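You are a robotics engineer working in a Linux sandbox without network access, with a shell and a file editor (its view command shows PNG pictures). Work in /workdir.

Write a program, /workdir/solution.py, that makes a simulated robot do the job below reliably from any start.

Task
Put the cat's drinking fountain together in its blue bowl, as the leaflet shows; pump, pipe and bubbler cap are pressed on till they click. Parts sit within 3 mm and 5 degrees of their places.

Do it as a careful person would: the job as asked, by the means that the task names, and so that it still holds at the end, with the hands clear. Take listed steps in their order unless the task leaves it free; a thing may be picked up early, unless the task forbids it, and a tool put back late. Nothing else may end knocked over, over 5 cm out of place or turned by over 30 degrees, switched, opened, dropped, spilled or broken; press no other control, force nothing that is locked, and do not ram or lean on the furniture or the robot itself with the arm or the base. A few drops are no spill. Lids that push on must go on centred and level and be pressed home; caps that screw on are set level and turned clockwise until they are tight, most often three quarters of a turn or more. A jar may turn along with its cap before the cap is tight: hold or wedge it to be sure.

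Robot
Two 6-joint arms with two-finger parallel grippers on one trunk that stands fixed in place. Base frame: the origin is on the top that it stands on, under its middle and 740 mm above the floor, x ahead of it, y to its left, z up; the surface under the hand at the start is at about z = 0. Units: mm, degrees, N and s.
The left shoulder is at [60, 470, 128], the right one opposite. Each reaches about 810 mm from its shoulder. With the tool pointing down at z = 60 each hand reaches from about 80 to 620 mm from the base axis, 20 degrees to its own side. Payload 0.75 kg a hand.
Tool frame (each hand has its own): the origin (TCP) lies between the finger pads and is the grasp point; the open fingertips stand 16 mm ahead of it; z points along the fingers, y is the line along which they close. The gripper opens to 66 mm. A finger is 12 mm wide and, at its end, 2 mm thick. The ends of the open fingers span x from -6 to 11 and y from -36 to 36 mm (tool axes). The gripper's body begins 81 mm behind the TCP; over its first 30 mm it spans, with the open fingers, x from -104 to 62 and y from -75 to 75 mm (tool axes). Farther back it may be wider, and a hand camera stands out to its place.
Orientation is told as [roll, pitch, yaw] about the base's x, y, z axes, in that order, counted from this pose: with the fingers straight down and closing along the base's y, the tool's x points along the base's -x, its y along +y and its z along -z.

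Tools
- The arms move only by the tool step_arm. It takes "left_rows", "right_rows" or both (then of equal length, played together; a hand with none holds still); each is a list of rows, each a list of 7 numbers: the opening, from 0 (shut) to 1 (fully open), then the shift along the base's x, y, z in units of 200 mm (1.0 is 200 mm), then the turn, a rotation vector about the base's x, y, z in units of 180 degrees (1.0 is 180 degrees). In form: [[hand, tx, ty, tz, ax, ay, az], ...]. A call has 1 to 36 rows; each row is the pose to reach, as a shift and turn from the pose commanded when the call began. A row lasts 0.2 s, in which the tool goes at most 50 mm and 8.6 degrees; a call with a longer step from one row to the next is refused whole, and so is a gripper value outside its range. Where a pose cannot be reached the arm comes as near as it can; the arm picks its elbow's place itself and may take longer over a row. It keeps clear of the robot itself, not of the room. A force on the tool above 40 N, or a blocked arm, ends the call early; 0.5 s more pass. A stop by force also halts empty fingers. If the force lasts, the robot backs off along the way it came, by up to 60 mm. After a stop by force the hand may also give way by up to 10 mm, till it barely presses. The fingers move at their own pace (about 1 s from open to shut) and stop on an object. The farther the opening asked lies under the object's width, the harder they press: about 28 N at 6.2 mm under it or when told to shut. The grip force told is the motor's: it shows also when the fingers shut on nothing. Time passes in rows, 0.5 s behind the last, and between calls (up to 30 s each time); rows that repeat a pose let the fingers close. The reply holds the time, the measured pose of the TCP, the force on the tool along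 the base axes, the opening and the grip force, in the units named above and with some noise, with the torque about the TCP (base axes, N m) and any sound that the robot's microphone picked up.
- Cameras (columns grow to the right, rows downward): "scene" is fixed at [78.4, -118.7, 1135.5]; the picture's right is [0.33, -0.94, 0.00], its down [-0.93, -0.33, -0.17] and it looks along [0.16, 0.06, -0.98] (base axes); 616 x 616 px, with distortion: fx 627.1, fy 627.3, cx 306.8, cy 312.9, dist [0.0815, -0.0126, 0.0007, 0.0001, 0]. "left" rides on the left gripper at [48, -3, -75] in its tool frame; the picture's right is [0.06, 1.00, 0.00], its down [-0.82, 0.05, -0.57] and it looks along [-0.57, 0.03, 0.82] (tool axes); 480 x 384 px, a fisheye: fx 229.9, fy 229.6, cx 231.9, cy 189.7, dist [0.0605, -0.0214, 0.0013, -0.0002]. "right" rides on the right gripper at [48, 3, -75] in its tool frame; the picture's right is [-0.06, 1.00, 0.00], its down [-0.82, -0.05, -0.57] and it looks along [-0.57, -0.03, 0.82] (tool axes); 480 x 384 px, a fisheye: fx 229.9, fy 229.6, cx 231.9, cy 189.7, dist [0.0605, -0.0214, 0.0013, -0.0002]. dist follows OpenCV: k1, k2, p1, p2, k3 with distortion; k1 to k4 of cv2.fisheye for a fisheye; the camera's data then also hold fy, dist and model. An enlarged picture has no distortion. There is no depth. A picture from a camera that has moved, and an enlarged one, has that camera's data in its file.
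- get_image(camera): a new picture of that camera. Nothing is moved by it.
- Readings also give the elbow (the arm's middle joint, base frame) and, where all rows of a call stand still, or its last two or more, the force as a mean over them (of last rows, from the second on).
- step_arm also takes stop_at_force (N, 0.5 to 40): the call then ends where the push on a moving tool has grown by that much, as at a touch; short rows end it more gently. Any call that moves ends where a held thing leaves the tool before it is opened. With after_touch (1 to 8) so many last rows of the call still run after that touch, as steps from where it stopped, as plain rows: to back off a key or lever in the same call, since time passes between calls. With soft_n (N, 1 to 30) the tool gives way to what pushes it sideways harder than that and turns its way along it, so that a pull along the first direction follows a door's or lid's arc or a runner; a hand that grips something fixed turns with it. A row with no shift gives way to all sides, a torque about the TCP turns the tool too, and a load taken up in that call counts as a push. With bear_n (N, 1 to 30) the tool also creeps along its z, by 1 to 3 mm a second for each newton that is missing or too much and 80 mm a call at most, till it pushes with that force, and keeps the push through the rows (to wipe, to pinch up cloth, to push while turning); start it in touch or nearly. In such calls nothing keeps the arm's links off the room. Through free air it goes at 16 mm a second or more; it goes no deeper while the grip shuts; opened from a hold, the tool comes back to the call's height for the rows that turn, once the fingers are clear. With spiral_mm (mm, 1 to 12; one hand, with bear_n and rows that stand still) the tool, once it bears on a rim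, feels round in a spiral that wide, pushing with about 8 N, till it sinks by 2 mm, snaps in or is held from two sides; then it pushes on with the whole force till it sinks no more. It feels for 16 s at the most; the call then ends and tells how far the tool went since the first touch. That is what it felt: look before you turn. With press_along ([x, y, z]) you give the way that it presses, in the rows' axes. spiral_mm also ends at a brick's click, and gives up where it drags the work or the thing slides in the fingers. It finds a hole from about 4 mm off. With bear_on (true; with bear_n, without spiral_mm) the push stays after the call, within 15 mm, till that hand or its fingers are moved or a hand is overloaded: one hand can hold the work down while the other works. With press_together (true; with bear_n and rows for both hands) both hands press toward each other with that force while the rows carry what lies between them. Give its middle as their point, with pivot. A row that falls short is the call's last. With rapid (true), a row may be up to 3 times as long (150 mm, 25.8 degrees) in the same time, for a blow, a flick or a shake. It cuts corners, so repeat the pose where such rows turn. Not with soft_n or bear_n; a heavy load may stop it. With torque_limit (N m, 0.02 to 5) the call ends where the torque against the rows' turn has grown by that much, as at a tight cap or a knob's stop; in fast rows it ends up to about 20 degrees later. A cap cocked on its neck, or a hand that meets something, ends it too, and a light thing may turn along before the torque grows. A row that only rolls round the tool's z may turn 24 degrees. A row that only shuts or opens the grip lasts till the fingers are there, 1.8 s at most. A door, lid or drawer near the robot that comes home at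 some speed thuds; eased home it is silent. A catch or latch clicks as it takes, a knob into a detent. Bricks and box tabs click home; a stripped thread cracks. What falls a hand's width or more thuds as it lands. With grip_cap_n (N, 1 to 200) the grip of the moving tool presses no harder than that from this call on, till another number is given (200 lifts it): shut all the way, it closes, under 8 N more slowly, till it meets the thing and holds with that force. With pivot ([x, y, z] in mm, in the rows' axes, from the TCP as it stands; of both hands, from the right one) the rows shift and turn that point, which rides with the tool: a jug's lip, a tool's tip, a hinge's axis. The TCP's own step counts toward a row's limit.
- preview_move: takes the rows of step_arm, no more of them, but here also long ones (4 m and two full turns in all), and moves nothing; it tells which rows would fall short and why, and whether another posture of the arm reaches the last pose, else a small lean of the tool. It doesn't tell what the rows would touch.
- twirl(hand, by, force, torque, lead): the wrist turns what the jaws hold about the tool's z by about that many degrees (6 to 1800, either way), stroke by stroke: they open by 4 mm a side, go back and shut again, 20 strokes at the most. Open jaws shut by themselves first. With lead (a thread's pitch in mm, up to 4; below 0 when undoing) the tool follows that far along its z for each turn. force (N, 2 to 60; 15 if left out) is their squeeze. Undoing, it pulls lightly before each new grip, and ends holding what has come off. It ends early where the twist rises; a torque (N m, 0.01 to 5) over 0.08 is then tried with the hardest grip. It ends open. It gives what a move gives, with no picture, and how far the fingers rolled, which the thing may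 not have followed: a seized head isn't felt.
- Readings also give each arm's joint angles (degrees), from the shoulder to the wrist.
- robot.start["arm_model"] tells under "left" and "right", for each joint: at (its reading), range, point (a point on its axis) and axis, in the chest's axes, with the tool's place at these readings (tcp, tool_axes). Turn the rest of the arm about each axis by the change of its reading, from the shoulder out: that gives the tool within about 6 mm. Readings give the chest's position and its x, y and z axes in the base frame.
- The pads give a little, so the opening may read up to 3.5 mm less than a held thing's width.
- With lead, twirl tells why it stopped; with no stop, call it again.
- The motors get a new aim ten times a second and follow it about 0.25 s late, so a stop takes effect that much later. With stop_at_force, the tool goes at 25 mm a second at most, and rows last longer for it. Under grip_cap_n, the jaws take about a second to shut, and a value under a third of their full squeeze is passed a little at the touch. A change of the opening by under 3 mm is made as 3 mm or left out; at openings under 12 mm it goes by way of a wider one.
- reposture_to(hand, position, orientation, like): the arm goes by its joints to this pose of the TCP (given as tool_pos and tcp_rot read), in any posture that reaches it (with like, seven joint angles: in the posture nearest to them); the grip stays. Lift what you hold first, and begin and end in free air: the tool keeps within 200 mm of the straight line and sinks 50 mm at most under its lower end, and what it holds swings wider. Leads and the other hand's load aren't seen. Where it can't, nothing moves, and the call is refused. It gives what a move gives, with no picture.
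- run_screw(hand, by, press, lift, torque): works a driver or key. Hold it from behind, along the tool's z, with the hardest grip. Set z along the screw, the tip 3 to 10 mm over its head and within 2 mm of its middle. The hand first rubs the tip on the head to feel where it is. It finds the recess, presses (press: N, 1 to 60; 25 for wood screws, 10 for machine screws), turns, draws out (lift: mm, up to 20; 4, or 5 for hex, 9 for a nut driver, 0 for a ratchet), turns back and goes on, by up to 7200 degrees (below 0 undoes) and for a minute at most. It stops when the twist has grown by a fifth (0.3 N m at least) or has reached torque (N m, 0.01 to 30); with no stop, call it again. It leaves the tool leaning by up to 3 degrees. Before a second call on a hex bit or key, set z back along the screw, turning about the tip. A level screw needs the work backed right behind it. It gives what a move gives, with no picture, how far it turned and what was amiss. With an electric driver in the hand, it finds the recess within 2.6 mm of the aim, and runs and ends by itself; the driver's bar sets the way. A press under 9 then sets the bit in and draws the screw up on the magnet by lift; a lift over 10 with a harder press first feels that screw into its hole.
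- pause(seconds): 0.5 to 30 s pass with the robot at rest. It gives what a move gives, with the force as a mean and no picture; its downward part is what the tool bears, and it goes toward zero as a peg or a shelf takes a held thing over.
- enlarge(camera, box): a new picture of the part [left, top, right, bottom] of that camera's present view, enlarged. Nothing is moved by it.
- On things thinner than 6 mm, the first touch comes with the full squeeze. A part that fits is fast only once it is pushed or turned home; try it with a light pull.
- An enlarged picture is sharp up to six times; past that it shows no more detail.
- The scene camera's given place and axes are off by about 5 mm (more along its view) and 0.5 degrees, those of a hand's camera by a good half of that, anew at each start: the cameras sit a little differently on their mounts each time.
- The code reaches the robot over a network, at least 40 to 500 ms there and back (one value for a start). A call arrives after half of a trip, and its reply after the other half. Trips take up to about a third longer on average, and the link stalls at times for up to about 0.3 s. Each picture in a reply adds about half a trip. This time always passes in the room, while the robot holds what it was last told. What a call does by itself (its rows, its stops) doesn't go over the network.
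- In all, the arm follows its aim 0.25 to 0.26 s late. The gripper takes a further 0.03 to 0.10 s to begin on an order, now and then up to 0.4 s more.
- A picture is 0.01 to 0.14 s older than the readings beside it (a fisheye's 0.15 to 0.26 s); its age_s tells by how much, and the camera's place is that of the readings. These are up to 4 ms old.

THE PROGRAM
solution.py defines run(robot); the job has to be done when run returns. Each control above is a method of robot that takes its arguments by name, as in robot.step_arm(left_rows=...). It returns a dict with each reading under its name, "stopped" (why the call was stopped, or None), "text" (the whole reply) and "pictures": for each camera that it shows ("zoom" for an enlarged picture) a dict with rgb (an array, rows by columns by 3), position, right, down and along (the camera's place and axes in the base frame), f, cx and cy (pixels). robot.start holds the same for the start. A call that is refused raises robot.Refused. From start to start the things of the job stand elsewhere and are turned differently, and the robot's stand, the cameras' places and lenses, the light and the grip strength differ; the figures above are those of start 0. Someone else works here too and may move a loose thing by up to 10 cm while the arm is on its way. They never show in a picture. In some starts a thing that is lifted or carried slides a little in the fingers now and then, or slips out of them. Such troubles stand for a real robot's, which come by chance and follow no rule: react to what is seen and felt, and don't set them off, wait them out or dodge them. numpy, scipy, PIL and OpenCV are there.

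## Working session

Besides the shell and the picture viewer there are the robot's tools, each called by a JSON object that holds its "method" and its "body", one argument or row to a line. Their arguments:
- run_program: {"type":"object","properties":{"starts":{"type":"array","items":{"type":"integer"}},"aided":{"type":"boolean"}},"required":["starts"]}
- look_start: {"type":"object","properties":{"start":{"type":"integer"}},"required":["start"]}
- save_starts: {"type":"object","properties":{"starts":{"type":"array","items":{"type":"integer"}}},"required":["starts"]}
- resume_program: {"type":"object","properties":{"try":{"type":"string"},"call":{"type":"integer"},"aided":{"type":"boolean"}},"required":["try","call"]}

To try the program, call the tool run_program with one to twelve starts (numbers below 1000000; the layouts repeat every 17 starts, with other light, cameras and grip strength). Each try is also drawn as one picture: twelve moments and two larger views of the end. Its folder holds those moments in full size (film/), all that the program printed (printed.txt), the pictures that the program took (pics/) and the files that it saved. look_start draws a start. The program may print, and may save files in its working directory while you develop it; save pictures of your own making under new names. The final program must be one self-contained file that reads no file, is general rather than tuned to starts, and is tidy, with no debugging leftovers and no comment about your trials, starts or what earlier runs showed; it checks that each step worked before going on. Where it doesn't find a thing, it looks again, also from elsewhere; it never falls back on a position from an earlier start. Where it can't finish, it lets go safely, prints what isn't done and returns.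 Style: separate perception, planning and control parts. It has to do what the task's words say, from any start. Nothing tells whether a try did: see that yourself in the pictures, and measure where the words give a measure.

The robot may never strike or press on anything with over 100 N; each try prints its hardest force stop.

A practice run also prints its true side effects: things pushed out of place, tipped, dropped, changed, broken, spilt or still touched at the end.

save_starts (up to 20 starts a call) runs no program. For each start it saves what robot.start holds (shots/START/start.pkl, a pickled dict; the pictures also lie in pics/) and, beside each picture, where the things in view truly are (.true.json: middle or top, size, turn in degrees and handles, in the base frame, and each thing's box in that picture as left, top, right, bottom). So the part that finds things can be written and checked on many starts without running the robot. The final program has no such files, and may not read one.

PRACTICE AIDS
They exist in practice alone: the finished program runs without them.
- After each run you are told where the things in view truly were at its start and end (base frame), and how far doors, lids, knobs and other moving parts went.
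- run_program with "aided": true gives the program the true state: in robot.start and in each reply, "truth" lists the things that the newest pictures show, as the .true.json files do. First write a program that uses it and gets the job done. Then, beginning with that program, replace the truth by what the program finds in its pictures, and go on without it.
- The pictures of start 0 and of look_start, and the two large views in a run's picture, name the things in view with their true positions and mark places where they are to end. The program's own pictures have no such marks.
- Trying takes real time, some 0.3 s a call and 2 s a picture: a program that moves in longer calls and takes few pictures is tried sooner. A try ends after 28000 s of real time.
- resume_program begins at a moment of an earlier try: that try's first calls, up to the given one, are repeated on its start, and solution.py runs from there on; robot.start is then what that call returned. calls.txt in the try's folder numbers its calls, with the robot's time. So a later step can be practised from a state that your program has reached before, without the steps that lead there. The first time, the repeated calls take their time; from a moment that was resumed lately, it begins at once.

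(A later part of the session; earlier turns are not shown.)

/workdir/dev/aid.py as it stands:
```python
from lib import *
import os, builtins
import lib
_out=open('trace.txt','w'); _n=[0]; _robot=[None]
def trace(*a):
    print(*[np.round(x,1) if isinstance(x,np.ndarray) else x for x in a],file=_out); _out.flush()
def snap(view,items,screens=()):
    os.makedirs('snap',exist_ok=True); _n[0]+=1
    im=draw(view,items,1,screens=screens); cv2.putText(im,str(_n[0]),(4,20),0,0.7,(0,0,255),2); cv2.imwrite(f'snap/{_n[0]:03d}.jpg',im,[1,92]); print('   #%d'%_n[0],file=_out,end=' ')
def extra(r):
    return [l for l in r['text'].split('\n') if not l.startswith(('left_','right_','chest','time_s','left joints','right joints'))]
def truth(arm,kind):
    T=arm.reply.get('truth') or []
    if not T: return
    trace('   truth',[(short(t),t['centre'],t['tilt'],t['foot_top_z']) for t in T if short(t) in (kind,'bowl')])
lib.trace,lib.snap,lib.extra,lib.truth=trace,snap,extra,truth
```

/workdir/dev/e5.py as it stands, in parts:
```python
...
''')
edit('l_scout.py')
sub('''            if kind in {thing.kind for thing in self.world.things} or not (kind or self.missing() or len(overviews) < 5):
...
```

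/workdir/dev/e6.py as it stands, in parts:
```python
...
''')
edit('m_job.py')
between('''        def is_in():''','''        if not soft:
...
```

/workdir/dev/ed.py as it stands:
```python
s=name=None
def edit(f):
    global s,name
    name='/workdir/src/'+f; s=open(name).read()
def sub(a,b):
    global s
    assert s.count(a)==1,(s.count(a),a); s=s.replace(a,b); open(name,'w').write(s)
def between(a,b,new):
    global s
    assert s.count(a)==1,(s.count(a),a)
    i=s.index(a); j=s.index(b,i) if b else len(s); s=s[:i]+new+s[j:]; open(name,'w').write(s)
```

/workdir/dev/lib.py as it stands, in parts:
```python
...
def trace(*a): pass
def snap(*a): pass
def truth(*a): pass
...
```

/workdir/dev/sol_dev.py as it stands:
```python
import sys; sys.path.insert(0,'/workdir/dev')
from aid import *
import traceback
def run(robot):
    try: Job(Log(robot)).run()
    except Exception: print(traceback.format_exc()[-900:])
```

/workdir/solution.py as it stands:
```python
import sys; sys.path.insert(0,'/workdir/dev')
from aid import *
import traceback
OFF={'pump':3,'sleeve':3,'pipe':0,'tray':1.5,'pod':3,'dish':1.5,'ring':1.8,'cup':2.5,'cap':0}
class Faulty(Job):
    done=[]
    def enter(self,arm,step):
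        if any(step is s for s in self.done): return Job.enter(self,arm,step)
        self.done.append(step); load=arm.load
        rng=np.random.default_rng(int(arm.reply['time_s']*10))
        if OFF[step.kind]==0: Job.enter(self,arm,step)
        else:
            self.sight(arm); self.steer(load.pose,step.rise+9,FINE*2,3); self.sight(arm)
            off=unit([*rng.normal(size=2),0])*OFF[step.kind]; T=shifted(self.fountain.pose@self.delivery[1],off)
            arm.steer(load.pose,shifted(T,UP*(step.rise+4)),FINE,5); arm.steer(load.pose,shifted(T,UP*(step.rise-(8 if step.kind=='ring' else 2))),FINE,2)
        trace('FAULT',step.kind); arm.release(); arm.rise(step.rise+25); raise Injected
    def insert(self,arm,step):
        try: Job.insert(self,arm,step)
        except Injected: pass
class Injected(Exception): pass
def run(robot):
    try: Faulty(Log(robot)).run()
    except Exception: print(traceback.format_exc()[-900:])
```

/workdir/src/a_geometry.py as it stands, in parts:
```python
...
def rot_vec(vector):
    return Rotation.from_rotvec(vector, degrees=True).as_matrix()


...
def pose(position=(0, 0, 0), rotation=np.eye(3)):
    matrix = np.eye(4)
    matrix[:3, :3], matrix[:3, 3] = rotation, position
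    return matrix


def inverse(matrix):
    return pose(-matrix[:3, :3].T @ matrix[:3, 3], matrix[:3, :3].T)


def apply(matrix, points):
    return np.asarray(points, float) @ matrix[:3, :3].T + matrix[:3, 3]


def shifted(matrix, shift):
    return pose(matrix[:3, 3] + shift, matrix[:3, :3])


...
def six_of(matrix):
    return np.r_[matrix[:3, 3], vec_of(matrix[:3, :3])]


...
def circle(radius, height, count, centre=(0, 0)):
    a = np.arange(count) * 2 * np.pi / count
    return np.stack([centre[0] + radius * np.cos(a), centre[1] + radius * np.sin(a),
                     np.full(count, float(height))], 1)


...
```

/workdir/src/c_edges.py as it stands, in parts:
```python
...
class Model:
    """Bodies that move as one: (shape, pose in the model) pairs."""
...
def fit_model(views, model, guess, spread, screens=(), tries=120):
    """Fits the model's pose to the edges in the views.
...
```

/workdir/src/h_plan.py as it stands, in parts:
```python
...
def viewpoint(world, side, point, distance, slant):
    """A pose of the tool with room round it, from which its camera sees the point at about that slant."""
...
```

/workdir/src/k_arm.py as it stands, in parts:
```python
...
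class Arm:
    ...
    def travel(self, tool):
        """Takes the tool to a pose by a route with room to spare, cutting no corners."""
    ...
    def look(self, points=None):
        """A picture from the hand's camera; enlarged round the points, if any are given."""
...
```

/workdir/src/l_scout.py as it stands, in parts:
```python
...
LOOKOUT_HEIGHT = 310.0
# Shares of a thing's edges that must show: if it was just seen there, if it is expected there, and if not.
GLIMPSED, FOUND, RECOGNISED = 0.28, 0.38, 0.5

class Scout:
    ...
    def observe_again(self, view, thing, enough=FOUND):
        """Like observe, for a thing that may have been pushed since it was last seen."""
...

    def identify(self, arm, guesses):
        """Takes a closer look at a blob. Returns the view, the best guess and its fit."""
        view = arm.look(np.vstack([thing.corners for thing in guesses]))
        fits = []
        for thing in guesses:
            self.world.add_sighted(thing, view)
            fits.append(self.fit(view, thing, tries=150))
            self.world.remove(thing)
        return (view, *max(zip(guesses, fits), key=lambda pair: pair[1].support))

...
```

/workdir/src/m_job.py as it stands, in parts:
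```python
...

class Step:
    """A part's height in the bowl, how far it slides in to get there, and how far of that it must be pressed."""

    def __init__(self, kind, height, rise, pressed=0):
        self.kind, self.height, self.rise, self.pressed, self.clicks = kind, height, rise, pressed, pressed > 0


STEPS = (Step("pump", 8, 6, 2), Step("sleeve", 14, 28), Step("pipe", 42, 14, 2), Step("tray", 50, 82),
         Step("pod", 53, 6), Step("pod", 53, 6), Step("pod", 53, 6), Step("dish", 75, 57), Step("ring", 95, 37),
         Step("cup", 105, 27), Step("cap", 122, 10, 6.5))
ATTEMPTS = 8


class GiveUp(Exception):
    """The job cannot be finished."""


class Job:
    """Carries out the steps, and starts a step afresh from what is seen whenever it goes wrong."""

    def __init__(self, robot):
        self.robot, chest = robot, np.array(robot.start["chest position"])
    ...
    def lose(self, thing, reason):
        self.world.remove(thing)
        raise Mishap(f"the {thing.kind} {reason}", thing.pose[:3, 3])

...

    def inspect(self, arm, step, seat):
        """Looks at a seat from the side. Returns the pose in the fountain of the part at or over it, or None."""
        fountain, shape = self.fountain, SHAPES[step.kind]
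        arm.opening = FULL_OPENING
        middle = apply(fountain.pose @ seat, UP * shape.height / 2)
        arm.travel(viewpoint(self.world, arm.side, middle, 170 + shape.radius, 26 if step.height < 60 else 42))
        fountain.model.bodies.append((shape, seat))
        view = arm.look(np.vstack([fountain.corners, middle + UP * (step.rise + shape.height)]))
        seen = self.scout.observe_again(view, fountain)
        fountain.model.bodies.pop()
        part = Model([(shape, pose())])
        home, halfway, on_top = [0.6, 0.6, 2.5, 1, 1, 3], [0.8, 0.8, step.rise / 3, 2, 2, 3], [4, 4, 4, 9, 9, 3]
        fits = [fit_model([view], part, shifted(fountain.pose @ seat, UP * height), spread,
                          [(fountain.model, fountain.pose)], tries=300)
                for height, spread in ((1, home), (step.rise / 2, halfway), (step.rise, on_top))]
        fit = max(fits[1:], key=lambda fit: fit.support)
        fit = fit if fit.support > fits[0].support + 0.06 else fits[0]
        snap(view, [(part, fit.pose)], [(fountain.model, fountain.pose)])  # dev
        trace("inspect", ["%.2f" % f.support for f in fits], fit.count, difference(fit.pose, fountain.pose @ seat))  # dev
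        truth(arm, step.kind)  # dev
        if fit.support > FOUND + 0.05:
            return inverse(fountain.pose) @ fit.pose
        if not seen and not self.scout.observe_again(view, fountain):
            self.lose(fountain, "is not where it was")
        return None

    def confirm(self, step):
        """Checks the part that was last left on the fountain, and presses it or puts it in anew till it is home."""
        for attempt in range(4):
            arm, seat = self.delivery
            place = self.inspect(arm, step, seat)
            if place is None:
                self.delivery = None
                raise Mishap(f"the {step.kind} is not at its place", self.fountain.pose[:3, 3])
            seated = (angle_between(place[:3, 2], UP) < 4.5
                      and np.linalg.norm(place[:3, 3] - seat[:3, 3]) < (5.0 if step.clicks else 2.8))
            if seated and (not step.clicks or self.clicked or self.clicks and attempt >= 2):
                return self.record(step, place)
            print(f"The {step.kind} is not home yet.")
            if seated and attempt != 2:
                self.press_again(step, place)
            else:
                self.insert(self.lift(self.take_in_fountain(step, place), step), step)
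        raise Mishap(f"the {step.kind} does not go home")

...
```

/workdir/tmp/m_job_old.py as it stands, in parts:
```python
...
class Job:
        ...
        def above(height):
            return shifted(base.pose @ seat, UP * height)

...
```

```bash
cd /workdir/dev; cat > e7.py <<'E'
from ed import *
edit('m_job.py')
between('    def inspect(self','    def confirm','''    def inspect(self, arm, step, seat):
        """Looks at a seat from the side, if need be also from above. Returns the part's pose in the fountain, or None."""
        fountain, shape = self.fountain, SHAPES[step.kind]
        arm.opening = FULL_OPENING
        for slant in (26 if step.height < 60 else 42, 12):
            middle = apply(fountain.pose @ seat, UP * shape.height / 2)
            arm.travel(viewpoint(self.world, arm.side, middle, 170 + shape.radius, slant))
            view = arm.look(np.vstack([fountain.corners, middle + UP * (step.rise + shape.height)]))
            fountain.model.bodies.append((shape, seat))
            seen = self.scout.observe_again(view, fountain)
            fountain.model.bodies.pop()
            if not (seen or self.scout.observe_again(view, fountain)):
                self.lose(fountain, "is not where it was")
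            place = self.scout.locate(view, shape, step.whereabouts(seat))
            truth(arm, step.kind)  # dev
            if place is not None:
                return place
        return None

''')
between('class Step:','STEPS = ','''class Step:
    """A part's height in the bowl, how far it slides in to get there, and how far of that it must be pressed."""

    def __init__(self, kind, height, rise, pressed=0):
        self.kind, self.height, self.rise, self.pressed, self.clicks = kind, height, rise, pressed, pressed > 0

    def whereabouts(self, seat):
        """Groups of poses, each with its deviations, of a part let go over its seat: on its way, cocked, or fallen."""
        radius = min(SHAPES[self.kind].radius, 30)
        yield [(shifted(seat, UP), [0.6, 0.6, 2.5, 1, 1, 3]),
               (shifted(seat, UP * self.rise / 2), [0.8, 0.8, self.rise / 3, 2, 2, 3]),
               (shifted(seat, UP * self.rise), [4, 4, 4, 9, 9, 3])]
        yield [(shifted(seat, UP * max(0, self.rise - 0.7 * radius * np.sin(np.radians(tilt))))
                @ pose(rotation=rot_vec(axis)), [3, 3, 3, 6, 6, 3])
               for tilt, count in ((14, 6), (28, 10)) for axis in circle(tilt, 0, count)]
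        floor = max(height for height in FLOORS if height <= self.height)
        yield [(pose(spot), [9, 9, 3, 5, 5, 3]) for spot in circle(46, floor, 12)]


FLOORS = (8, 53, 78)  # the heights of the bowl's, the tray's and the dish's floor
''')
edit('l_scout.py')
sub('''    def identify(self''','''    def locate(self, view, shape, groups):
        """Finds a part in the fountain near one of the poses; later groups serve only while nothing is clear.

        The very first pose is the one to be expected. Returns the part's pose in the fountain, or None.
        """
        fountain, part, best, score = self.fountain, Model([(shape, pose())]), None, FOUND + 0.07
        for rank, group in enumerate(groups):
            for index, (place, spread) in enumerate(group):
                fit = fit_model([view], part, fountain.pose @ place, spread, [(fountain.model, fountain.pose)], 250)
                place = inverse(fountain.pose) @ fit.pose
                trace("     locate", rank, index, "%.2f" % fit.support, fit.count, six_of(place))  # dev
                twin = any(body is shape and np.linalg.norm((at - place)[:3, 3]) < 10
                           for body, at in fountain.model.bodies)
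                if fit.count > 30 and not twin and fit.support > score:
                    best, score = place, fit.support + 0.06 * (rank == index == 0)
            if score > CLEAR:
                break
        if best is not None: snap(view, [(part, fountain.pose @ best)], [(fountain.model, fountain.pose)])  # dev
        trace("inspect %.2f" % score, rank, None if best is None else six_of(best))  # dev
        return best

    def identify(self''')
sub('''# Shares of a thing's edges that must show: if it was just seen there, if it is expected there, and if not.
GLIMPSED, FOUND, RECOGNISED = 0.28, 0.38, 0.5''','''# Shares of a thing's edges that must show: if it was just seen there, if it is expected, if not, and to look no more.
GLIMPSED, FOUND, RECOGNISED, CLEAR = 0.28, 0.38, 0.5, 0.62''')
E
python e7.py; cat > ins.sh <<'E'
#!/bin/bash
for d in /workdir/runs/$1*; do echo ${d##*/}; grep -E 'FAULT|inspect|MISHAP' -A1 $d/trace.txt | grep -E 'inspect|truth|MISHAP|FAULT' | sed -e 's/\[ */[/g; s/  */ /g; s/\. / /g; s/\.\]/]/g; s/\.0\([],]\)/\1/g' -e "s/('bowl'[^)]*), //; s/('pod', \[[-0-9, ]*, 9\][^)]*),*//g; s/, \[[-0-9, ]*\])/)/g" | awk '/truth/{printf "%s",$0; next} {printf "\n%s",$0}' | grep -v FAULT | cut -c1-170; done
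E
chmod +x ins.sh
```

```text
(no output)
```

{"method": "run_program", "body": {
  "starts": [55,57,61,62],
  "aided": true
}}

```text
start 55: the program ran to its end; ended at 674 s after 457 calls; force stops 0; side effects: none; picture: runs/020_start55/film.png
truly, at the start (base frame, mm): fountain bowl middle [305.0, 30.0, 40.0], turned -90.0 degrees; foam sleeve middle [378.0, 217.0, 13.0], turned -137.0 degrees; filter tray middle [248.0, 369.0, 12.0], turned -100.0 degrees; filter pod middle [260.0, -109.0, 9.0], turned 90.0 degrees; filter pod middle [134.0, 58.0, 9.0], turned 15.0 degrees; filter pod middle [369.0, -136.0, 9.0], turned -140.0 degrees; drinking dish middle [353.0, -378.0, 10.0], turned -105.0 degrees; seal ring middle [234.0, 183.0, 5.0], turned -105.0 degrees; spill cup middle [454.0, -180.0, 10.0], turned -70.0 degrees; water pump middle [151.0, 177.0, 24.0], turned -136.0 degrees; riser pipe middle [492.0, 419.0, 11.0], turned -69.0 degrees; bubbler cap middle [567.0, -205.0, 12.0], turned -39.0 degrees; leaflet middle [573.0, 100.0, 133.0], turned -91.0 degrees
truly, at the end (base frame, mm): fountain bowl middle [305.0, 30.0, 40.0], turned -90.0 degrees; foam sleeve middle [305.0, 29.0, 27.0], turned 176.0 degrees; filter tray middle [306.0, 29.0, 62.0], turned -133.0 degrees; filter pod middle [295.0, -16.0, 62.0], turned -124.0 degrees; drinking dish middle [304.0, 30.0, 85.0], turned -60.0 degrees; seal ring middle [305.0, 30.0, 100.0], turned -102.0 degrees; spill cup middle [305.0, 29.0, 115.0], turned -40.0 degrees; riser pipe middle [305.0, 30.0, 87.0], turned -150.0 degrees; bubbler cap middle [305.0, 30.0, 134.0], turned -9.0 degrees
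The pump is not home yet.
The sleeve is not home yet.
The pipe is not home yet.
The pod is not home yet.
Looking again: the cup is not where it was.
The cap is not home yet.
The fountain is put together.

start 57: the program ran to its end; ended at 716 s after 503 calls; force stops 0; side effects: none; picture: runs/020_start57/film.png
truly, at the start (base frame, mm): fountain bowl middle [344.0, 57.0, 40.0], turned -79.0 degrees; foam sleeve middle [284.0, 214.0, 13.0], turned -7.0 degrees; filter tray middle [233.0, 459.0, 12.0], turned -32.0 degrees; filter pod middle [182.0, 5.0, 9.0], turned 145.0 degrees; filter pod middle [149.0, -120.0, 9.0], turned 163.0 degrees; filter pod middle [397.0, -99.0, 9.0], turned -67.0 degrees; drinking dish middle [257.0, -345.0, 10.0], turned 138.0 degrees; seal ring middle [490.0, 354.0, 5.0], turned 27.0 degrees; spill cup middle [495.0, -263.0, 10.0], turned 30.0 degrees; water pump middle [95.0, 134.0, 24.0], turned -60.0 degrees; riser pipe middle [406.0, 368.0, 11.0], turned -110.0 degrees; bubbler cap middle [586.0, -241.0, 12.0], turned -73.0 degrees; leaflet middle [622.0, 20.0, 133.0], turned -88.0 degrees
truly, at the end (base frame, mm): fountain bowl middle [344.0, 57.0, 40.0], turned -79.0 degrees; foam sleeve middle [344.0, 56.0, 27.0], turned 71.0 degrees; filter tray middle [345.0, 56.0, 62.0], turned 167.0 degrees; filter pod middle [380.0, 25.0, 62.0], turned 8.0 degrees; drinking dish middle [344.0, 56.0, 85.0], turned 129.0 degrees; seal ring middle [344.0, 56.0, 100.0], turned -7.0 degrees; spill cup middle [345.0, 57.0, 115.0], turned 50.0 degrees; riser pipe middle [344.0, 57.0, 87.0], turned -147.0 degrees; bubbler cap middle [344.0, 57.0, 134.0], turned -55.0 degrees
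The pump is not home yet.
The sleeve is not home yet.
The pipe is not home yet.
The pod is not home yet.
Looking again: the pod cannot be put in as it is held.
The ring is not home yet.
The cap is not home yet.
The fountain is put together.

start 61: the program ran to its end; ended at 695 s after 468 calls; force stops 0; side effects: none; picture: runs/020_start61/film.png
truly, at the start (base frame, mm): fountain bowl middle [255.0, -20.0, 40.0], turned -90.0 degrees; foam sleeve middle [95.0, 78.0, 13.0], turned 167.0 degrees; filter tray middle [206.0, 298.0, 12.0], turned -115.0 degrees; filter pod middle [124.0, -183.0, 9.0], turned 42.0 degrees; filter pod middle [340.0, 131.0, 9.0], turned -2.0 degrees; filter pod middle [111.0, -57.0, 9.0], turned -154.0 degrees; drinking dish middle [226.0, -383.0, 10.0], turned 179.0 degrees; seal ring middle [382.0, -23.0, 5.0], turned 42.0 degrees; spill cup middle [395.0, -427.0, 10.0], turned 100.0 degrees; water pump middle [463.0, 351.0, 24.0], turned -50.0 degrees; riser pipe middle [219.0, 135.0, 11.0], turned 27.0 degrees; bubbler cap middle [238.0, -239.0, 12.0], turned 16.0 degrees; leaflet middle [543.0, 18.0, 133.0], turned -89.0 degrees
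truly, at the end (base frame, mm): fountain bowl middle [255.0, -20.0, 40.0], turned -90.0 degrees; foam sleeve middle [256.0, -20.0, 27.0], turned 55.0 degrees; filter tray middle [256.0, -20.0, 62.0], turned -167.0 degrees; filter pod middle [221.0, -52.0, 62.0], turned 27.0 degrees; filter pod middle [245.0, 26.0, 62.0], turned -19.0 degrees; drinking dish middle [255.0, -21.0, 85.0], turned 118.0 degrees; seal ring middle [254.0, -20.0, 100.0], turned -44.0 degrees; spill cup middle [255.0, -19.0, 115.0], turned 175.0 degrees; water pump middle [255.0, -20.0, 32.0], turned -95.0 degrees; riser pipe middle [255.0, -20.0, 87.0], turned 13.0 degrees; bubbler cap middle [255.0, -20.0, 134.0], turned 26.0 degrees
The pump is not home yet.
The sleeve is not home yet.
Looking again: the pipe left the fingers.
The pipe is not home yet.
Looking again: the tray is not where it was.
The ring is not home yet.
The cap is not home yet.
The fountain is put together.

start 62: the program ran to its end; ended at 549 s after 376 calls; force stops 0; side effects: none; picture: runs/020_start62/film.png
truly, at the start (base frame, mm): fountain bowl middle [248.0, 80.0, 40.0], turned -90.0 degrees; foam sleeve middle [52.0, 156.0, 13.0], turned 2.0 degrees; filter tray middle [313.0, 422.0, 12.0], turned -103.0 degrees; filter pod middle [100.0, 58.0, 9.0], turned -88.0 degrees; filter pod middle [267.0, -61.0, 9.0], turned -20.0 degrees; filter pod middle [529.0, -201.0, 9.0], turned -45.0 degrees; drinking dish middle [133.0, -230.0, 10.0], turned 134.0 degrees; seal ring middle [303.0, 248.0, 5.0], turned 124.0 degrees; spill cup middle [382.0, -175.0, 10.0], turned -82.0 degrees; water pump middle [185.0, 223.0, 24.0], turned 135.0 degrees; riser pipe middle [404.0, 101.0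, 11.0], turned 105.0 degrees; bubbler cap middle [453.0, -195.0, 12.0], turned 22.0 degrees; leaflet middle [553.0, 73.0, 133.0], turned -92.0 degrees
truly, at the end (base frame, mm): fountain bowl middle [248.0, 80.0, 40.0], turned -90.0 degrees; filter tray middle [249.0, 80.0, 62.0], turned -149.0 degrees; filter pod middle [227.0, 40.0, 62.0], turned -16.0 degrees; drinking dish middle [249.0, 79.0, 85.0], turned 74.0 degrees; seal ring middle [248.0, 79.0, 100.0], turned 97.0 degrees; spill cup middle [249.0, 80.0, 115.0], turned -51.0 degrees; water pump middle [248.0, 80.0, 32.0], turned 131.0 degrees; riser pipe middle [248.0, 80.0, 87.0], turned 29.0 degrees; bubbler cap middle [248.0, 80.0, 134.0], turned 96.0 degrees
The pump is not home yet.
The pipe is not home yet.
The cap is not home yet.
The fountain is put together.
```

```bash
cd /workdir; cp dev/sol_dev.py solution.py; python -c "
print([(n,n%17) for n in range(1000,1000+17*101,101)])"
```

```text
[(1000, 14), (1101, 13), (1202, 12), (1303, 11), (1404, 10), (1505, 9), (1606, 8), (1707, 7), (1808, 6), (1909, 5), (2010, 4), (2111, 3), (2212, 2), (2313, 1), (2414, 0), (2515, 16), (2616, 15)]
```

{"method": "run_program", "body": {
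  "starts": [1000,1101,1202,1303,1404,1505,1606,1707,1808,1909,2010,2111],
  "aided": true
}}

```text
start 1000: the program ran to its end; ended at 617 s after 375 calls; force stops 0; side effects: none; picture: runs/021_start1000/film.png
truly, at the start (base frame, mm): fountain bowl middle [305.0, 80.0, 40.0], turned -90.0 degrees; foam sleeve middle [408.0, 223.0, 13.0], turned -172.0 degrees; filter tray middle [264.0, 389.0, 12.0], turned 153.0 degrees; filter pod middle [236.0, -52.0, 9.0], turned 20.0 degrees; filter pod middle [128.0, 99.0, 9.0], turned 86.0 degrees; filter pod middle [448.0, -286.0, 9.0], turned 104.0 degrees; drinking dish middle [272.0, -317.0, 10.0], turned 35.0 degrees; seal ring middle [407.0, 410.0, 5.0], turned -99.0 degrees; spill cup middle [388.0, -118.0, 10.0], turned -83.0 degrees; water pump middle [128.0, 183.0, 24.0], turned 43.0 degrees; riser pipe middle [222.0, 205.0, 11.0], turned -179.0 degrees; bubbler cap middle [452.0, -212.0, 12.0], turned -153.0 degrees; leaflet middle [572.0, 165.0, 133.0], turned -89.0 degrees
truly, at the end (base frame, mm): fountain bowl middle [305.0, 80.0, 40.0], turned -90.0 degrees; filter tray middle [306.0, 80.0, 62.0], turned 120.0 degrees; filter pod middle [347.0, 103.0, 62.0], turned -25.0 degrees; filter pod middle [265.0, 103.0, 62.0], turned 116.0 degrees; filter pod middle [306.0, 34.0, 62.0], turned 153.0 degrees; drinking dish middle [306.0, 81.0, 85.0], turned 22.0 degrees; seal ring middle [306.0, 80.0, 100.0], turned -164.0 degrees; spill cup middle [305.0, 81.0, 115.0], turned -48.0 degrees; riser pipe middle [305.0, 80.0, 87.0], turned -138.0 degrees; bubbler cap middle [305.0, 80.0, 134.0], turned -154.0 degrees; leaflet middle [572.0, 165.0, 133.0], turned -89.0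 degrees
Looking again: the tray is not where it was.
The fountain is put together.

start 1101: the program ran to its end; ended at 666 s after 422 calls; force stops 0; side effects: none; picture: runs/021_start1101/film.png
truly, at the start (base frame, mm): fountain bowl middle [360.0, -11.0, 40.0], turned -94.0 degrees; foam sleeve middle [261.0, 185.0, 13.0], turned -126.0 degrees; filter tray middle [207.0, 350.0, 12.0], turned -89.0 degrees; filter pod middle [202.0, 47.0, 9.0], turned 77.0 degrees; filter pod middle [169.0, -81.0, 9.0], turned 138.0 degrees; filter pod middle [481.0, -381.0, 9.0], turned -86.0 degrees; drinking dish middle [286.0, -290.0, 10.0], turned -112.0 degrees; seal ring middle [357.0, 145.0, 5.0], turned -21.0 degrees; spill cup middle [451.0, -230.0, 10.0], turned -85.0 degrees; water pump middle [117.0, -5.0, 24.0], turned 67.0 degrees; riser pipe middle [459.0, 255.0, 11.0], turned -93.0 degrees; bubbler cap middle [563.0, -251.0, 12.0], turned 113.0 degrees; leaflet middle [595.0, 29.0, 133.0], turned -91.0 degrees
truly, at the end (base frame, mm): fountain bowl middle [360.0, -11.0, 40.0], turned -94.0 degrees; foam sleeve middle [360.0, -11.0, 27.0], turned -120.0 degrees; filter tray middle [361.0, -11.0, 62.0], turned -31.0 degrees; filter pod middle [339.0, 30.0, 62.0], turned 89.0 degrees; filter pod middle [337.0, -51.0, 62.0], turned 122.0 degrees; drinking dish middle [361.0, -11.0, 85.0], turned -98.0 degrees; seal ring middle [361.0, -11.0, 100.0], turned -40.0 degrees; spill cup middle [360.0, -11.0, 115.0], turned -55.0 degrees; water pump middle [360.0, -11.0, 32.0], turned -24.0 degrees; riser pipe middle [360.0, -11.0, 87.0], turned 74.0 degrees; bubbler cap middle [360.0, -11.0, 134.0], turned 117.0 degrees
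Looking again: the part could not be made out in the fingers.
Looking again: the pipe left the fingers.
The fountain is put together.

start 1202: the program ran to its end; ended at 738 s after 401 calls; force stops 0; side effects: none; picture: runs/021_start1202/film.png
truly, at the start (base frame, mm): fountain bowl middle [305.0, 30.0, 40.0], turned -90.0 degrees; foam sleeve middle [183.0, 185.0, 13.0], turned 93.0 degrees; filter tray middle [343.0, 338.0, 12.0], turned 81.0 degrees; filter pod middle [175.0, -163.0, 9.0], turned -111.0 degrees; filter pod middle [268.0, -166.0, 9.0], turned -87.0 degrees; filter pod middle [338.0, -117.0, 9.0], turned 119.0 degrees; drinking dish middle [236.0, -328.0, 10.0], turned -163.0 degrees; seal ring middle [487.0, 258.0, 5.0], turned -88.0 degrees; spill cup middle [424.0, -421.0, 10.0], turned 112.0 degrees; water pump middle [111.0, 51.0, 24.0], turned -94.0 degrees; riser pipe middle [432.0, 26.0, 11.0], turned 89.0 degrees; bubbler cap middle [412.0, -327.0, 12.0], turned -125.0 degrees; leaflet middle [572.0, -71.0, 133.0], turned -92.0 degrees
truly, at the end (base frame, mm): fountain bowl middle [305.0, 30.0, 40.0], turned -90.0 degrees; drinking dish middle [305.0, 30.0, 85.0], turned -178.0 degrees; seal ring middle [305.0, 30.0, 100.0], turned -117.0 degrees; spill cup middle [304.0, 29.0, 115.0], turned -174.0 degrees; riser pipe middle [305.0, 30.0, 87.0], turned -147.0 degrees; bubbler cap middle [305.0, 30.0, 134.0], turned -112.0 degrees
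Looking again: the ring is not where it was.
The fountain is put together.

start 1303: the program ran to its end; ended at 537 s after 390 calls; force stops 0; side effects: none; picture: runs/021_start1303/film.png
truly, at the start (base frame, mm): fountain bowl middle [248.0, 80.0, 40.0], turned -90.0 degrees; foam sleeve middle [52.0, 156.0, 13.0], turned 2.0 degrees; filter tray middle [313.0, 421.0, 12.0], turned -103.0 degrees; filter pod middle [100.0, 58.0, 9.0], turned -88.0 degrees; filter pod middle [267.0, -61.0, 9.0], turned -20.0 degrees; filter pod middle [529.0, -201.0, 9.0], turned -45.0 degrees; drinking dish middle [133.0, -230.0, 10.0], turned 134.0 degrees; seal ring middle [303.0, 247.0, 5.0], turned 124.0 degrees; spill cup middle [382.0, -175.0, 10.0], turned -82.0 degrees; water pump middle [185.0, 223.0, 24.0], turned 135.0 degrees; riser pipe middle [404.0, 101.0, 11.0], turned 105.0 degrees; bubbler cap middle [453.0, -195.0, 12.0], turned 22.0 degrees; leaflet middle [553.0, 72.0, 133.0], turned -92.0 degrees
truly, at the end (base frame, mm): fountain bowl middle [248.0, 80.0, 40.0], turned -90.0 degrees; filter tray middle [248.0, 81.0, 62.0], turned -150.0 degrees; filter pod middle [224.0, 41.0, 62.0], turned -21.0 degrees; drinking dish middle [248.0, 79.0, 85.0], turned 88.0 degrees; seal ring middle [248.0, 79.0, 100.0], turned 89.0 degrees; spill cup middle [248.0, 80.0, 115.0], turned -52.0 degrees; water pump middle [248.0, 80.0, 32.0], turned 132.0 degrees; riser pipe middle [248.0, 80.0, 87.0], turned 27.0 degrees; bubbler cap middle [248.0, 80.0, 134.0], turned 95.0 degrees
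The fountain is put together.

start 1404: the program ran to its end; ended at 574 s after 401 calls; force stops 0; side effects: none; picture: runs/021_start1404/film.png
truly, at the start (base frame, mm): fountain bowl middle [255.0, -20.0, 40.0], turned -90.0 degrees; foam sleeve middle [95.0, 78.0, 13.0], turned 167.0 degrees; filter tray middle [206.0, 298.0, 12.0], turned -115.0 degrees; filter pod middle [124.0, -183.0, 9.0], turned 42.0 degrees; filter pod middle [340.0, 131.0, 9.0], turned -2.0 degrees; filter pod middle [111.0, -57.0, 9.0], turned -154.0 degrees; drinking dish middle [226.0, -383.0, 10.0], turned 179.0 degrees; seal ring middle [382.0, -23.0, 5.0], turned 42.0 degrees; spill cup middle [395.0, -427.0, 10.0], turned 100.0 degrees; water pump middle [463.0, 351.0, 24.0], turned -50.0 degrees; riser pipe middle [219.0, 135.0, 11.0], turned 27.0 degrees; bubbler cap middle [238.0, -239.0, 12.0], turned 16.0 degrees; leaflet middle [543.0, 18.0, 133.0], turned -89.0 degrees
truly, at the end (base frame, mm): fountain bowl middle [255.0, -20.0, 40.0], turned -90.0 degrees; foam sleeve middle [255.0, -20.0, 27.0], turned -163.0 degrees; filter tray middle [254.0, -21.0, 62.0], turned -91.0 degrees; filter pod middle [278.0, -61.0, 62.0], turned 71.0 degrees; filter pod middle [278.0, 19.0, 62.0], turned -63.0 degrees; filter pod middle [207.0, -21.0, 62.0], turned -172.0 degrees; drinking dish middle [255.0, -21.0, 85.0], turned 117.0 degrees; seal ring middle [255.0, -20.0, 100.0], turned -80.0 degrees; spill cup middle [255.0, -21.0, 115.0], turned 164.0 degrees; water pump middle [255.0, -20.0, 32.0], turned -124.0 degrees; riser pipe middle [255.0, -20.0, 87.0], turned 52.0 degrees; bubbler cap middle [255.0, -20.0, 134.0], turned 31.0 degrees
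Looking again: the pump left the fingers.
Looking again: the pipe is not where it was.
Looking again: the cup left the fingers.
The fountain is put together.

start 1505: the program ran to its end; ended at 618 s after 385 calls; force stops 0; side effects: none; picture: runs/021_start1505/film.png
truly, at the start (base frame, mm): fountain bowl middle [305.0, 30.0, 40.0], turned -90.0 degrees; foam sleeve middle [100.0, 93.0, 13.0], turned -30.0 degrees; filter tray middle [172.0, 287.0, 12.0], turned -1.0 degrees; filter pod middle [87.0, -70.0, 9.0], turned 108.0 degrees; filter pod middle [160.0, -21.0, 9.0], turned 125.0 degrees; filter pod middle [303.0, 164.0, 9.0], turned -119.0 degrees; drinking dish middle [310.0, -187.0, 10.0], turned 88.0 degrees; seal ring middle [422.0, 183.0, 5.0], turned 85.0 degrees; spill cup middle [564.0, -243.0, 10.0], turned 49.0 degrees; water pump middle [381.0, 291.0, 24.0], turned 151.0 degrees; riser pipe middle [475.0, 391.0, 11.0], turned -30.0 degrees; bubbler cap middle [529.0, -346.0, 12.0], turned -114.0 degrees; leaflet middle [597.0, 64.0, 133.0], turned -100.0 degrees
truly, at the end (base frame, mm): fountain bowl middle [305.0, 30.0, 40.0], turned -90.0 degrees; filter tray middle [305.0, 29.0, 62.0], turned 88.0 degrees; filter pod middle [284.0, 70.0, 62.0], turned -107.0 degrees; drinking dish middle [305.0, 30.0, 85.0], turned 67.0 degrees; seal ring middle [306.0, 30.0, 100.0], turned 72.0 degrees; spill cup middle [306.0, 31.0, 115.0], turned 99.0 degrees; water pump middle [305.0, 30.0, 32.0], turned 119.0 degrees; riser pipe middle [305.0, 30.0, 87.0], turned -147.0 degrees; bubbler cap middle [305.0, 30.0, 134.0], turned -52.0 degrees
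Looking again: the dish left the fingers.
The fountain is put together.

start 1606: the program ran to its end; ended at 159 s after 111 calls; force stops 0; side effects: none; picture: runs/021_start1606/film.png
truly, at the start (base frame, mm): fountain bowl middle [337.0, -42.0, 40.0], turned -87.0 degrees; foam sleeve middle [322.0, 129.0, 13.0], turned -128.0 degrees; filter tray middle [299.0, 363.0, 12.0], turned -16.0 degrees; filter pod middle [182.0, -79.0, 9.0], turned 100.0 degrees; filter pod middle [164.0, -12.0, 9.0], turned 102.0 degrees; filter pod middle [275.0, -183.0, 9.0], turned 128.0 degrees; drinking dish middle [245.0, -364.0, 10.0], turned 122.0 degrees; seal ring middle [377.0, 224.0, 5.0], turned -21.0 degrees; spill cup middle [446.0, -188.0, 10.0], turned 22.0 degrees; water pump middle [219.0, 155.0, 24.0], turned 35.0 degrees; riser pipe middle [588.0, 250.0, 11.0], turned 84.0 degrees; bubbler cap middle [422.0, -392.0, 12.0], turned -34.0 degrees; leaflet middle [614.0, -40.0, 133.0], turned -92.0 degrees
truly, at the end (base frame, mm): fountain bowl middle [337.0, -41.0, 40.0], turned -87.0 degrees; foam sleeve middle [336.0, -42.0, 27.0], turned -148.0 degrees; filter tray middle [299.0, 363.0, 12.0], turned -16.0 degrees; filter pod middle [182.0, -79.0, 9.0], turned 100.0 degrees; filter pod middle [164.0, -12.0, 9.0], turned 102.0 degrees; filter pod middle [275.0, -183.0, 9.0], turned 128.0 degrees; drinking dish middle [245.0, -364.0, 10.0], turned 122.0 degrees; seal ring middle [377.0, 224.0, 5.0], turned -21.0 degrees; spill cup middle [446.0, -188.0, 10.0], turned 22.0 degrees; water pump middle [337.0, -41.0, 32.0], turned 34.0 degrees; riser pipe middle [635.0, 190.0, 11.0], turned 83.0 degrees; bubbler cap middle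 [422.0, -392.0, 12.0], turned -34.0 degrees
Looking again: the pipe is not where it was.
Stopping: the pipe cannot be taken up as it lies. Not done: pipe, tray, pod, pod, pod, dish, ring, cup, cap.

start 1707: the program ran to its end; ended at 662 s after 394 calls; force stops 0; side effects: none; picture: runs/021_start1707/film.png
truly, at the start (base frame, mm): fountain bowl middle [305.0, 80.0, 40.0], turned -90.0 degrees; foam sleeve middle [147.0, 22.0, 13.0], turned -97.0 degrees; filter tray middle [347.0, 346.0, 12.0], turned -73.0 degrees; filter pod middle [380.0, -52.0, 9.0], turned -129.0 degrees; filter pod middle [183.0, -110.0, 9.0], turned 112.0 degrees; filter pod middle [485.0, -156.0, 9.0], turned 60.0 degrees; drinking dish middle [199.0, -285.0, 10.0], turned 29.0 degrees; seal ring middle [68.0, 269.0, 5.0], turned -150.0 degrees; spill cup middle [415.0, -294.0, 10.0], turned -27.0 degrees; water pump middle [580.0, 401.0, 24.0], turned -16.0 degrees; riser pipe middle [440.0, 99.0, 11.0], turned 93.0 degrees; bubbler cap middle [614.0, -168.0, 12.0], turned 116.0 degrees; leaflet middle [613.0, 112.0, 133.0], turned -84.0 degrees
truly, at the end (base frame, mm): fountain bowl middle [305.0, 80.0, 40.0], turned -90.0 degrees; foam sleeve middle [305.0, 80.0, 27.0], turned -69.0 degrees; filter tray middle [305.0, 81.0, 62.0], turned -106.0 degrees; filter pod middle [317.0, 35.0, 62.0], turned 124.0 degrees; filter pod middle [340.0, 114.0, 62.0], turned 60.0 degrees; drinking dish middle [306.0, 81.0, 85.0], turned -2.0 degrees; seal ring middle [305.0, 80.0, 100.0], turned -105.0 degrees; spill cup middle [306.0, 80.0, 115.0], turned -28.0 degrees; water pump middle [305.0, 80.0, 32.0], turned -151.0 degrees; riser pipe middle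 [305.0, 80.0, 87.0], turned 72.0 degrees; bubbler cap middle [305.0, 80.0, 134.0], turned 145.0 degrees
Looking again: the tray is not where it was.
The fountain is put together.

start 1808: the program ran to its end; ended at 611 s after 396 calls; force stops 0; side effects: none; picture: runs/021_start1808/film.png
truly, at the start (base frame, mm): fountain bowl middle [344.0, 57.0, 40.0], turned -79.0 degrees; foam sleeve middle [284.0, 214.0, 13.0], turned -7.0 degrees; filter tray middle [233.0, 459.0, 12.0], turned -32.0 degrees; filter pod middle [182.0, 5.0, 9.0], turned 145.0 degrees; filter pod middle [149.0, -120.0, 9.0], turned 163.0 degrees; filter pod middle [397.0, -99.0, 9.0], turned -67.0 degrees; drinking dish middle [257.0, -345.0, 10.0], turned 138.0 degrees; seal ring middle [490.0, 354.0, 5.0], turned 27.0 degrees; spill cup middle [495.0, -263.0, 10.0], turned 30.0 degrees; water pump middle [95.0, 134.0, 24.0], turned -60.0 degrees; riser pipe middle [406.0, 368.0, 11.0], turned -110.0 degrees; bubbler cap middle [586.0, -241.0, 12.0], turned -73.0 degrees; leaflet middle [622.0, 20.0, 133.0], turned -88.0 degrees
truly, at the end (base frame, mm): fountain bowl middle [344.0, 57.0, 40.0], turned -79.0 degrees; foam sleeve middle [344.0, 57.0, 27.0], turned -11.0 degrees; filter tray middle [344.0, 57.0, 62.0], turned 166.0 degrees; filter pod middle [378.0, 25.0, 62.0], turned -16.0 degrees; drinking dish middle [344.0, 57.0, 85.0], turned 124.0 degrees; seal ring middle [344.0, 57.0, 100.0], turned -6.0 degrees; spill cup middle [344.0, 57.0, 115.0], turned 46.0 degrees; riser pipe middle [344.0, 57.0, 87.0], turned -150.0 degrees; bubbler cap middle [344.0, 57.0, 134.0], turned -54.0 degrees
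The fountain is put together.

start 1909: the program ran to its end; ended at 561 s after 376 calls; force stops 0; side effects: none; picture: runs/021_start1909/film.png
truly, at the start (base frame, mm): fountain bowl middle [315.0, 6.0, 40.0], turned -76.0 degrees; foam sleeve middle [414.0, 317.0, 13.0], turned -133.0 degrees; filter tray middle [245.0, 382.0, 12.0], turned 55.0 degrees; filter pod middle [112.0, -115.0, 9.0], turned 82.0 degrees; filter pod middle [163.0, 92.0, 9.0], turned -80.0 degrees; filter pod middle [218.0, 175.0, 9.0], turned 14.0 degrees; drinking dish middle [297.0, -399.0, 10.0], turned -90.0 degrees; seal ring middle [303.0, 167.0, 5.0], turned -44.0 degrees; spill cup middle [418.0, -201.0, 10.0], turned -28.0 degrees; water pump middle [162.0, -32.0, 24.0], turned 69.0 degrees; riser pipe middle [524.0, 334.0, 11.0], turned 90.0 degrees; bubbler cap middle [475.0, -336.0, 12.0], turned -126.0 degrees; leaflet middle [609.0, 45.0, 133.0], turned -90.0 degrees
truly, at the end (base frame, mm): fountain bowl middle [315.0, 6.0, 40.0], turned -76.0 degrees; foam sleeve middle [315.0, 5.0, 27.0], turned -164.0 degrees; filter tray middle [316.0, 5.0, 62.0], turned 17.0 degrees; filter pod middle [349.0, 39.0, 62.0], turned -30.0 degrees; drinking dish middle [315.0, 5.0, 85.0], turned -62.0 degrees; seal ring middle [315.0, 6.0, 100.0], turned -49.0 degrees; spill cup middle [315.0, 5.0, 115.0], turned 3.0 degrees; riser pipe middle [315.0, 6.0, 87.0], turned -75.0 degrees; bubbler cap middle [315.0, 6.0, 134.0], turned -80.0 degrees
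Looking again: the pipe has turned in the fingers.
Looking again: the pipe has turned in the fingers.
Looking again: the dish left the fingers.
Looking again: the ring left the fingers.
The fountain is put together.

start 2010: the program ran to its end; ended at 557 s after 373 calls; force stops 0; side effects: none; picture: runs/021_start2010/film.png
truly, at the start (base frame, mm): fountain bowl middle [305.0, 30.0, 40.0], turned -90.0 degrees; foam sleeve middle [378.0, 217.0, 13.0], turned -137.0 degrees; filter tray middle [248.0, 369.0, 12.0], turned -100.0 degrees; filter pod middle [260.0, -109.0, 9.0], turned 90.0 degrees; filter pod middle [134.0, 58.0, 9.0], turned 15.0 degrees; filter pod middle [369.0, -136.0, 9.0], turned -140.0 degrees; drinking dish middle [353.0, -378.0, 10.0], turned -105.0 degrees; seal ring middle [234.0, 183.0, 5.0], turned -105.0 degrees; spill cup middle [454.0, -180.0, 10.0], turned -70.0 degrees; water pump middle [151.0, 177.0, 24.0], turned -136.0 degrees; riser pipe middle [492.0, 419.0, 11.0], turned -69.0 degrees; bubbler cap middle [567.0, -205.0, 12.0], turned -39.0 degrees; leaflet middle [573.0, 100.0, 133.0], turned -91.0 degrees
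truly, at the end (base frame, mm): fountain bowl middle [305.0, 30.0, 40.0], turned -90.0 degrees; foam sleeve middle [304.0, 30.0, 27.0], turned -155.0 degrees; filter tray middle [306.0, 30.0, 62.0], turned -134.0 degrees; filter pod middle [295.0, -15.0, 62.0], turned -125.0 degrees; drinking dish middle [306.0, 30.0, 85.0], turned -60.0 degrees; seal ring middle [305.0, 30.0, 100.0], turned -106.0 degrees; spill cup middle [305.0, 29.0, 115.0], turned -39.0 degrees; riser pipe middle [305.0, 30.0, 87.0], turned -146.0 degrees; bubbler cap middle [305.0, 30.0, 134.0], turned -8.0 degrees
The fountain is put together.

start 2111: the program ran to its end; ended at 644 s after 384 calls; force stops 0; side effects: none; picture: runs/021_start2111/film.png
truly, at the start (base frame, mm): fountain bowl middle [309.0, 61.0, 40.0], turned -86.0 degrees; foam sleeve middle [408.0, 255.0, 13.0], turned 136.0 degrees; filter tray middle [311.0, 397.0, 12.0], turned -178.0 degrees; filter pod middle [297.0, 212.0, 9.0], turned -92.0 degrees; filter pod middle [295.0, -87.0, 9.0], turned 151.0 degrees; filter pod middle [387.0, -99.0, 9.0], turned 180.0 degrees; drinking dish middle [275.0, -265.0, 10.0], turned -80.0 degrees; seal ring middle [106.0, 16.0, 5.0], turned 10.0 degrees; spill cup middle [558.0, -161.0, 10.0], turned 104.0 degrees; water pump middle [186.0, 211.0, 24.0], turned 178.0 degrees; riser pipe middle [451.0, 89.0, 11.0], turned 87.0 degrees; bubbler cap middle [444.0, -242.0, 12.0], turned -163.0 degrees; leaflet middle [604.0, 174.0, 133.0], turned -95.0 degrees
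truly, at the end (base frame, mm): fountain bowl middle [309.0, 61.0, 40.0], turned -86.0 degrees; foam sleeve middle [309.0, 61.0, 27.0], turned 96.0 degrees; filter pod middle [277.0, 94.0, 62.0], turned -93.0 degrees; filter pod middle [298.0, 16.0, 62.0], turned 147.0 degrees; filter pod middle [355.0, 75.0, 62.0], turned 55.0 degrees; drinking dish middle [310.0, 61.0, 85.0], turned -22.0 degrees; seal ring middle [310.0, 61.0, 100.0], turned -77.0 degrees; spill cup middle [309.0, 61.0, 115.0], turned 135.0 degrees; water pump middle [309.0, 61.0, 32.0], turned 177.0 degrees; riser pipe middle [309.0, 61.0, 87.0], turned 42.0 degrees; bubbler cap middle [309.0, 61.0, 134.0], turned -134.0 degrees
Looking again: the pipe is not where it was.
The fountain is put together.
```

```bash
cd /workdir && ls && ls src dev runs | head -120 && wc -l src/*.py
```

```text
dev
mont.py
pics
runs
shots
solution.py
src
start0
tmp
dev:
__pycache__
aid.py
base.py
build.sh
cal.pkl
dims.py
e1.py
e2.py
e3.py
e4.py
e5.py
e6.py
e7.py
ed.py
fing.pkl
fr.py
fr2.py
fr3.py
good_017.py
ins.sh
lib.py
mont.py
prof.py
replay.py
retr.py
snaps.py
soft.pkl
sol_dev.py
sol_fault.py
sum.py
t1.py
t10.py
t11.py
t12.py
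t13.py
t14.py
t15.py
t16.py
t17.py
t18.py
t19.py
t2.py
t20.py
t21.py
t22.py
t23.py
t24.py
t3.py
t4.py
t5.py
t6.py
t7.py
t8.py
t9.py
tr.sh
views009.pkl

runs:
002_start1
003_start2
004_start0
005_start11
005_start14
005_start16
006_start0
006_start16
007_start0
008_start0
009_start0
010_start18
010_start19
010_start21
010_start25
010_start28
010_start29
010_start30
010_start33
011_start34
011_start35
011_start36
011_start38
012_start35
012_start36
012_start37
012_start39
012_start40
012_start41
012_start42
012_start43
013_start41
014_start35
014_start36
014_start40
014_start41
015_start44
015_start45
015_start46
015_start47
015_start48
015_start49
015_start50
015_start52
016_start35
016_start44
016_start46
016_start50
017_start53
017_start54
017_start63
018_start55
018_start56
018_start57
018_start58
018_start59
018_start60
018_start61
018_start62
018_start64
018_start65
   113 src/a_geometry.py
   123 src/b_shapes.py
   230 src/c_edges.py
   105 src/d_hand.py
   159 src/e_world.py
   155 src/f_find.py
   313 src/h_plan.py
   234 src/k_arm.py
   212 src/l_scout.py
   411 src/m_job.py
  2055 total
```

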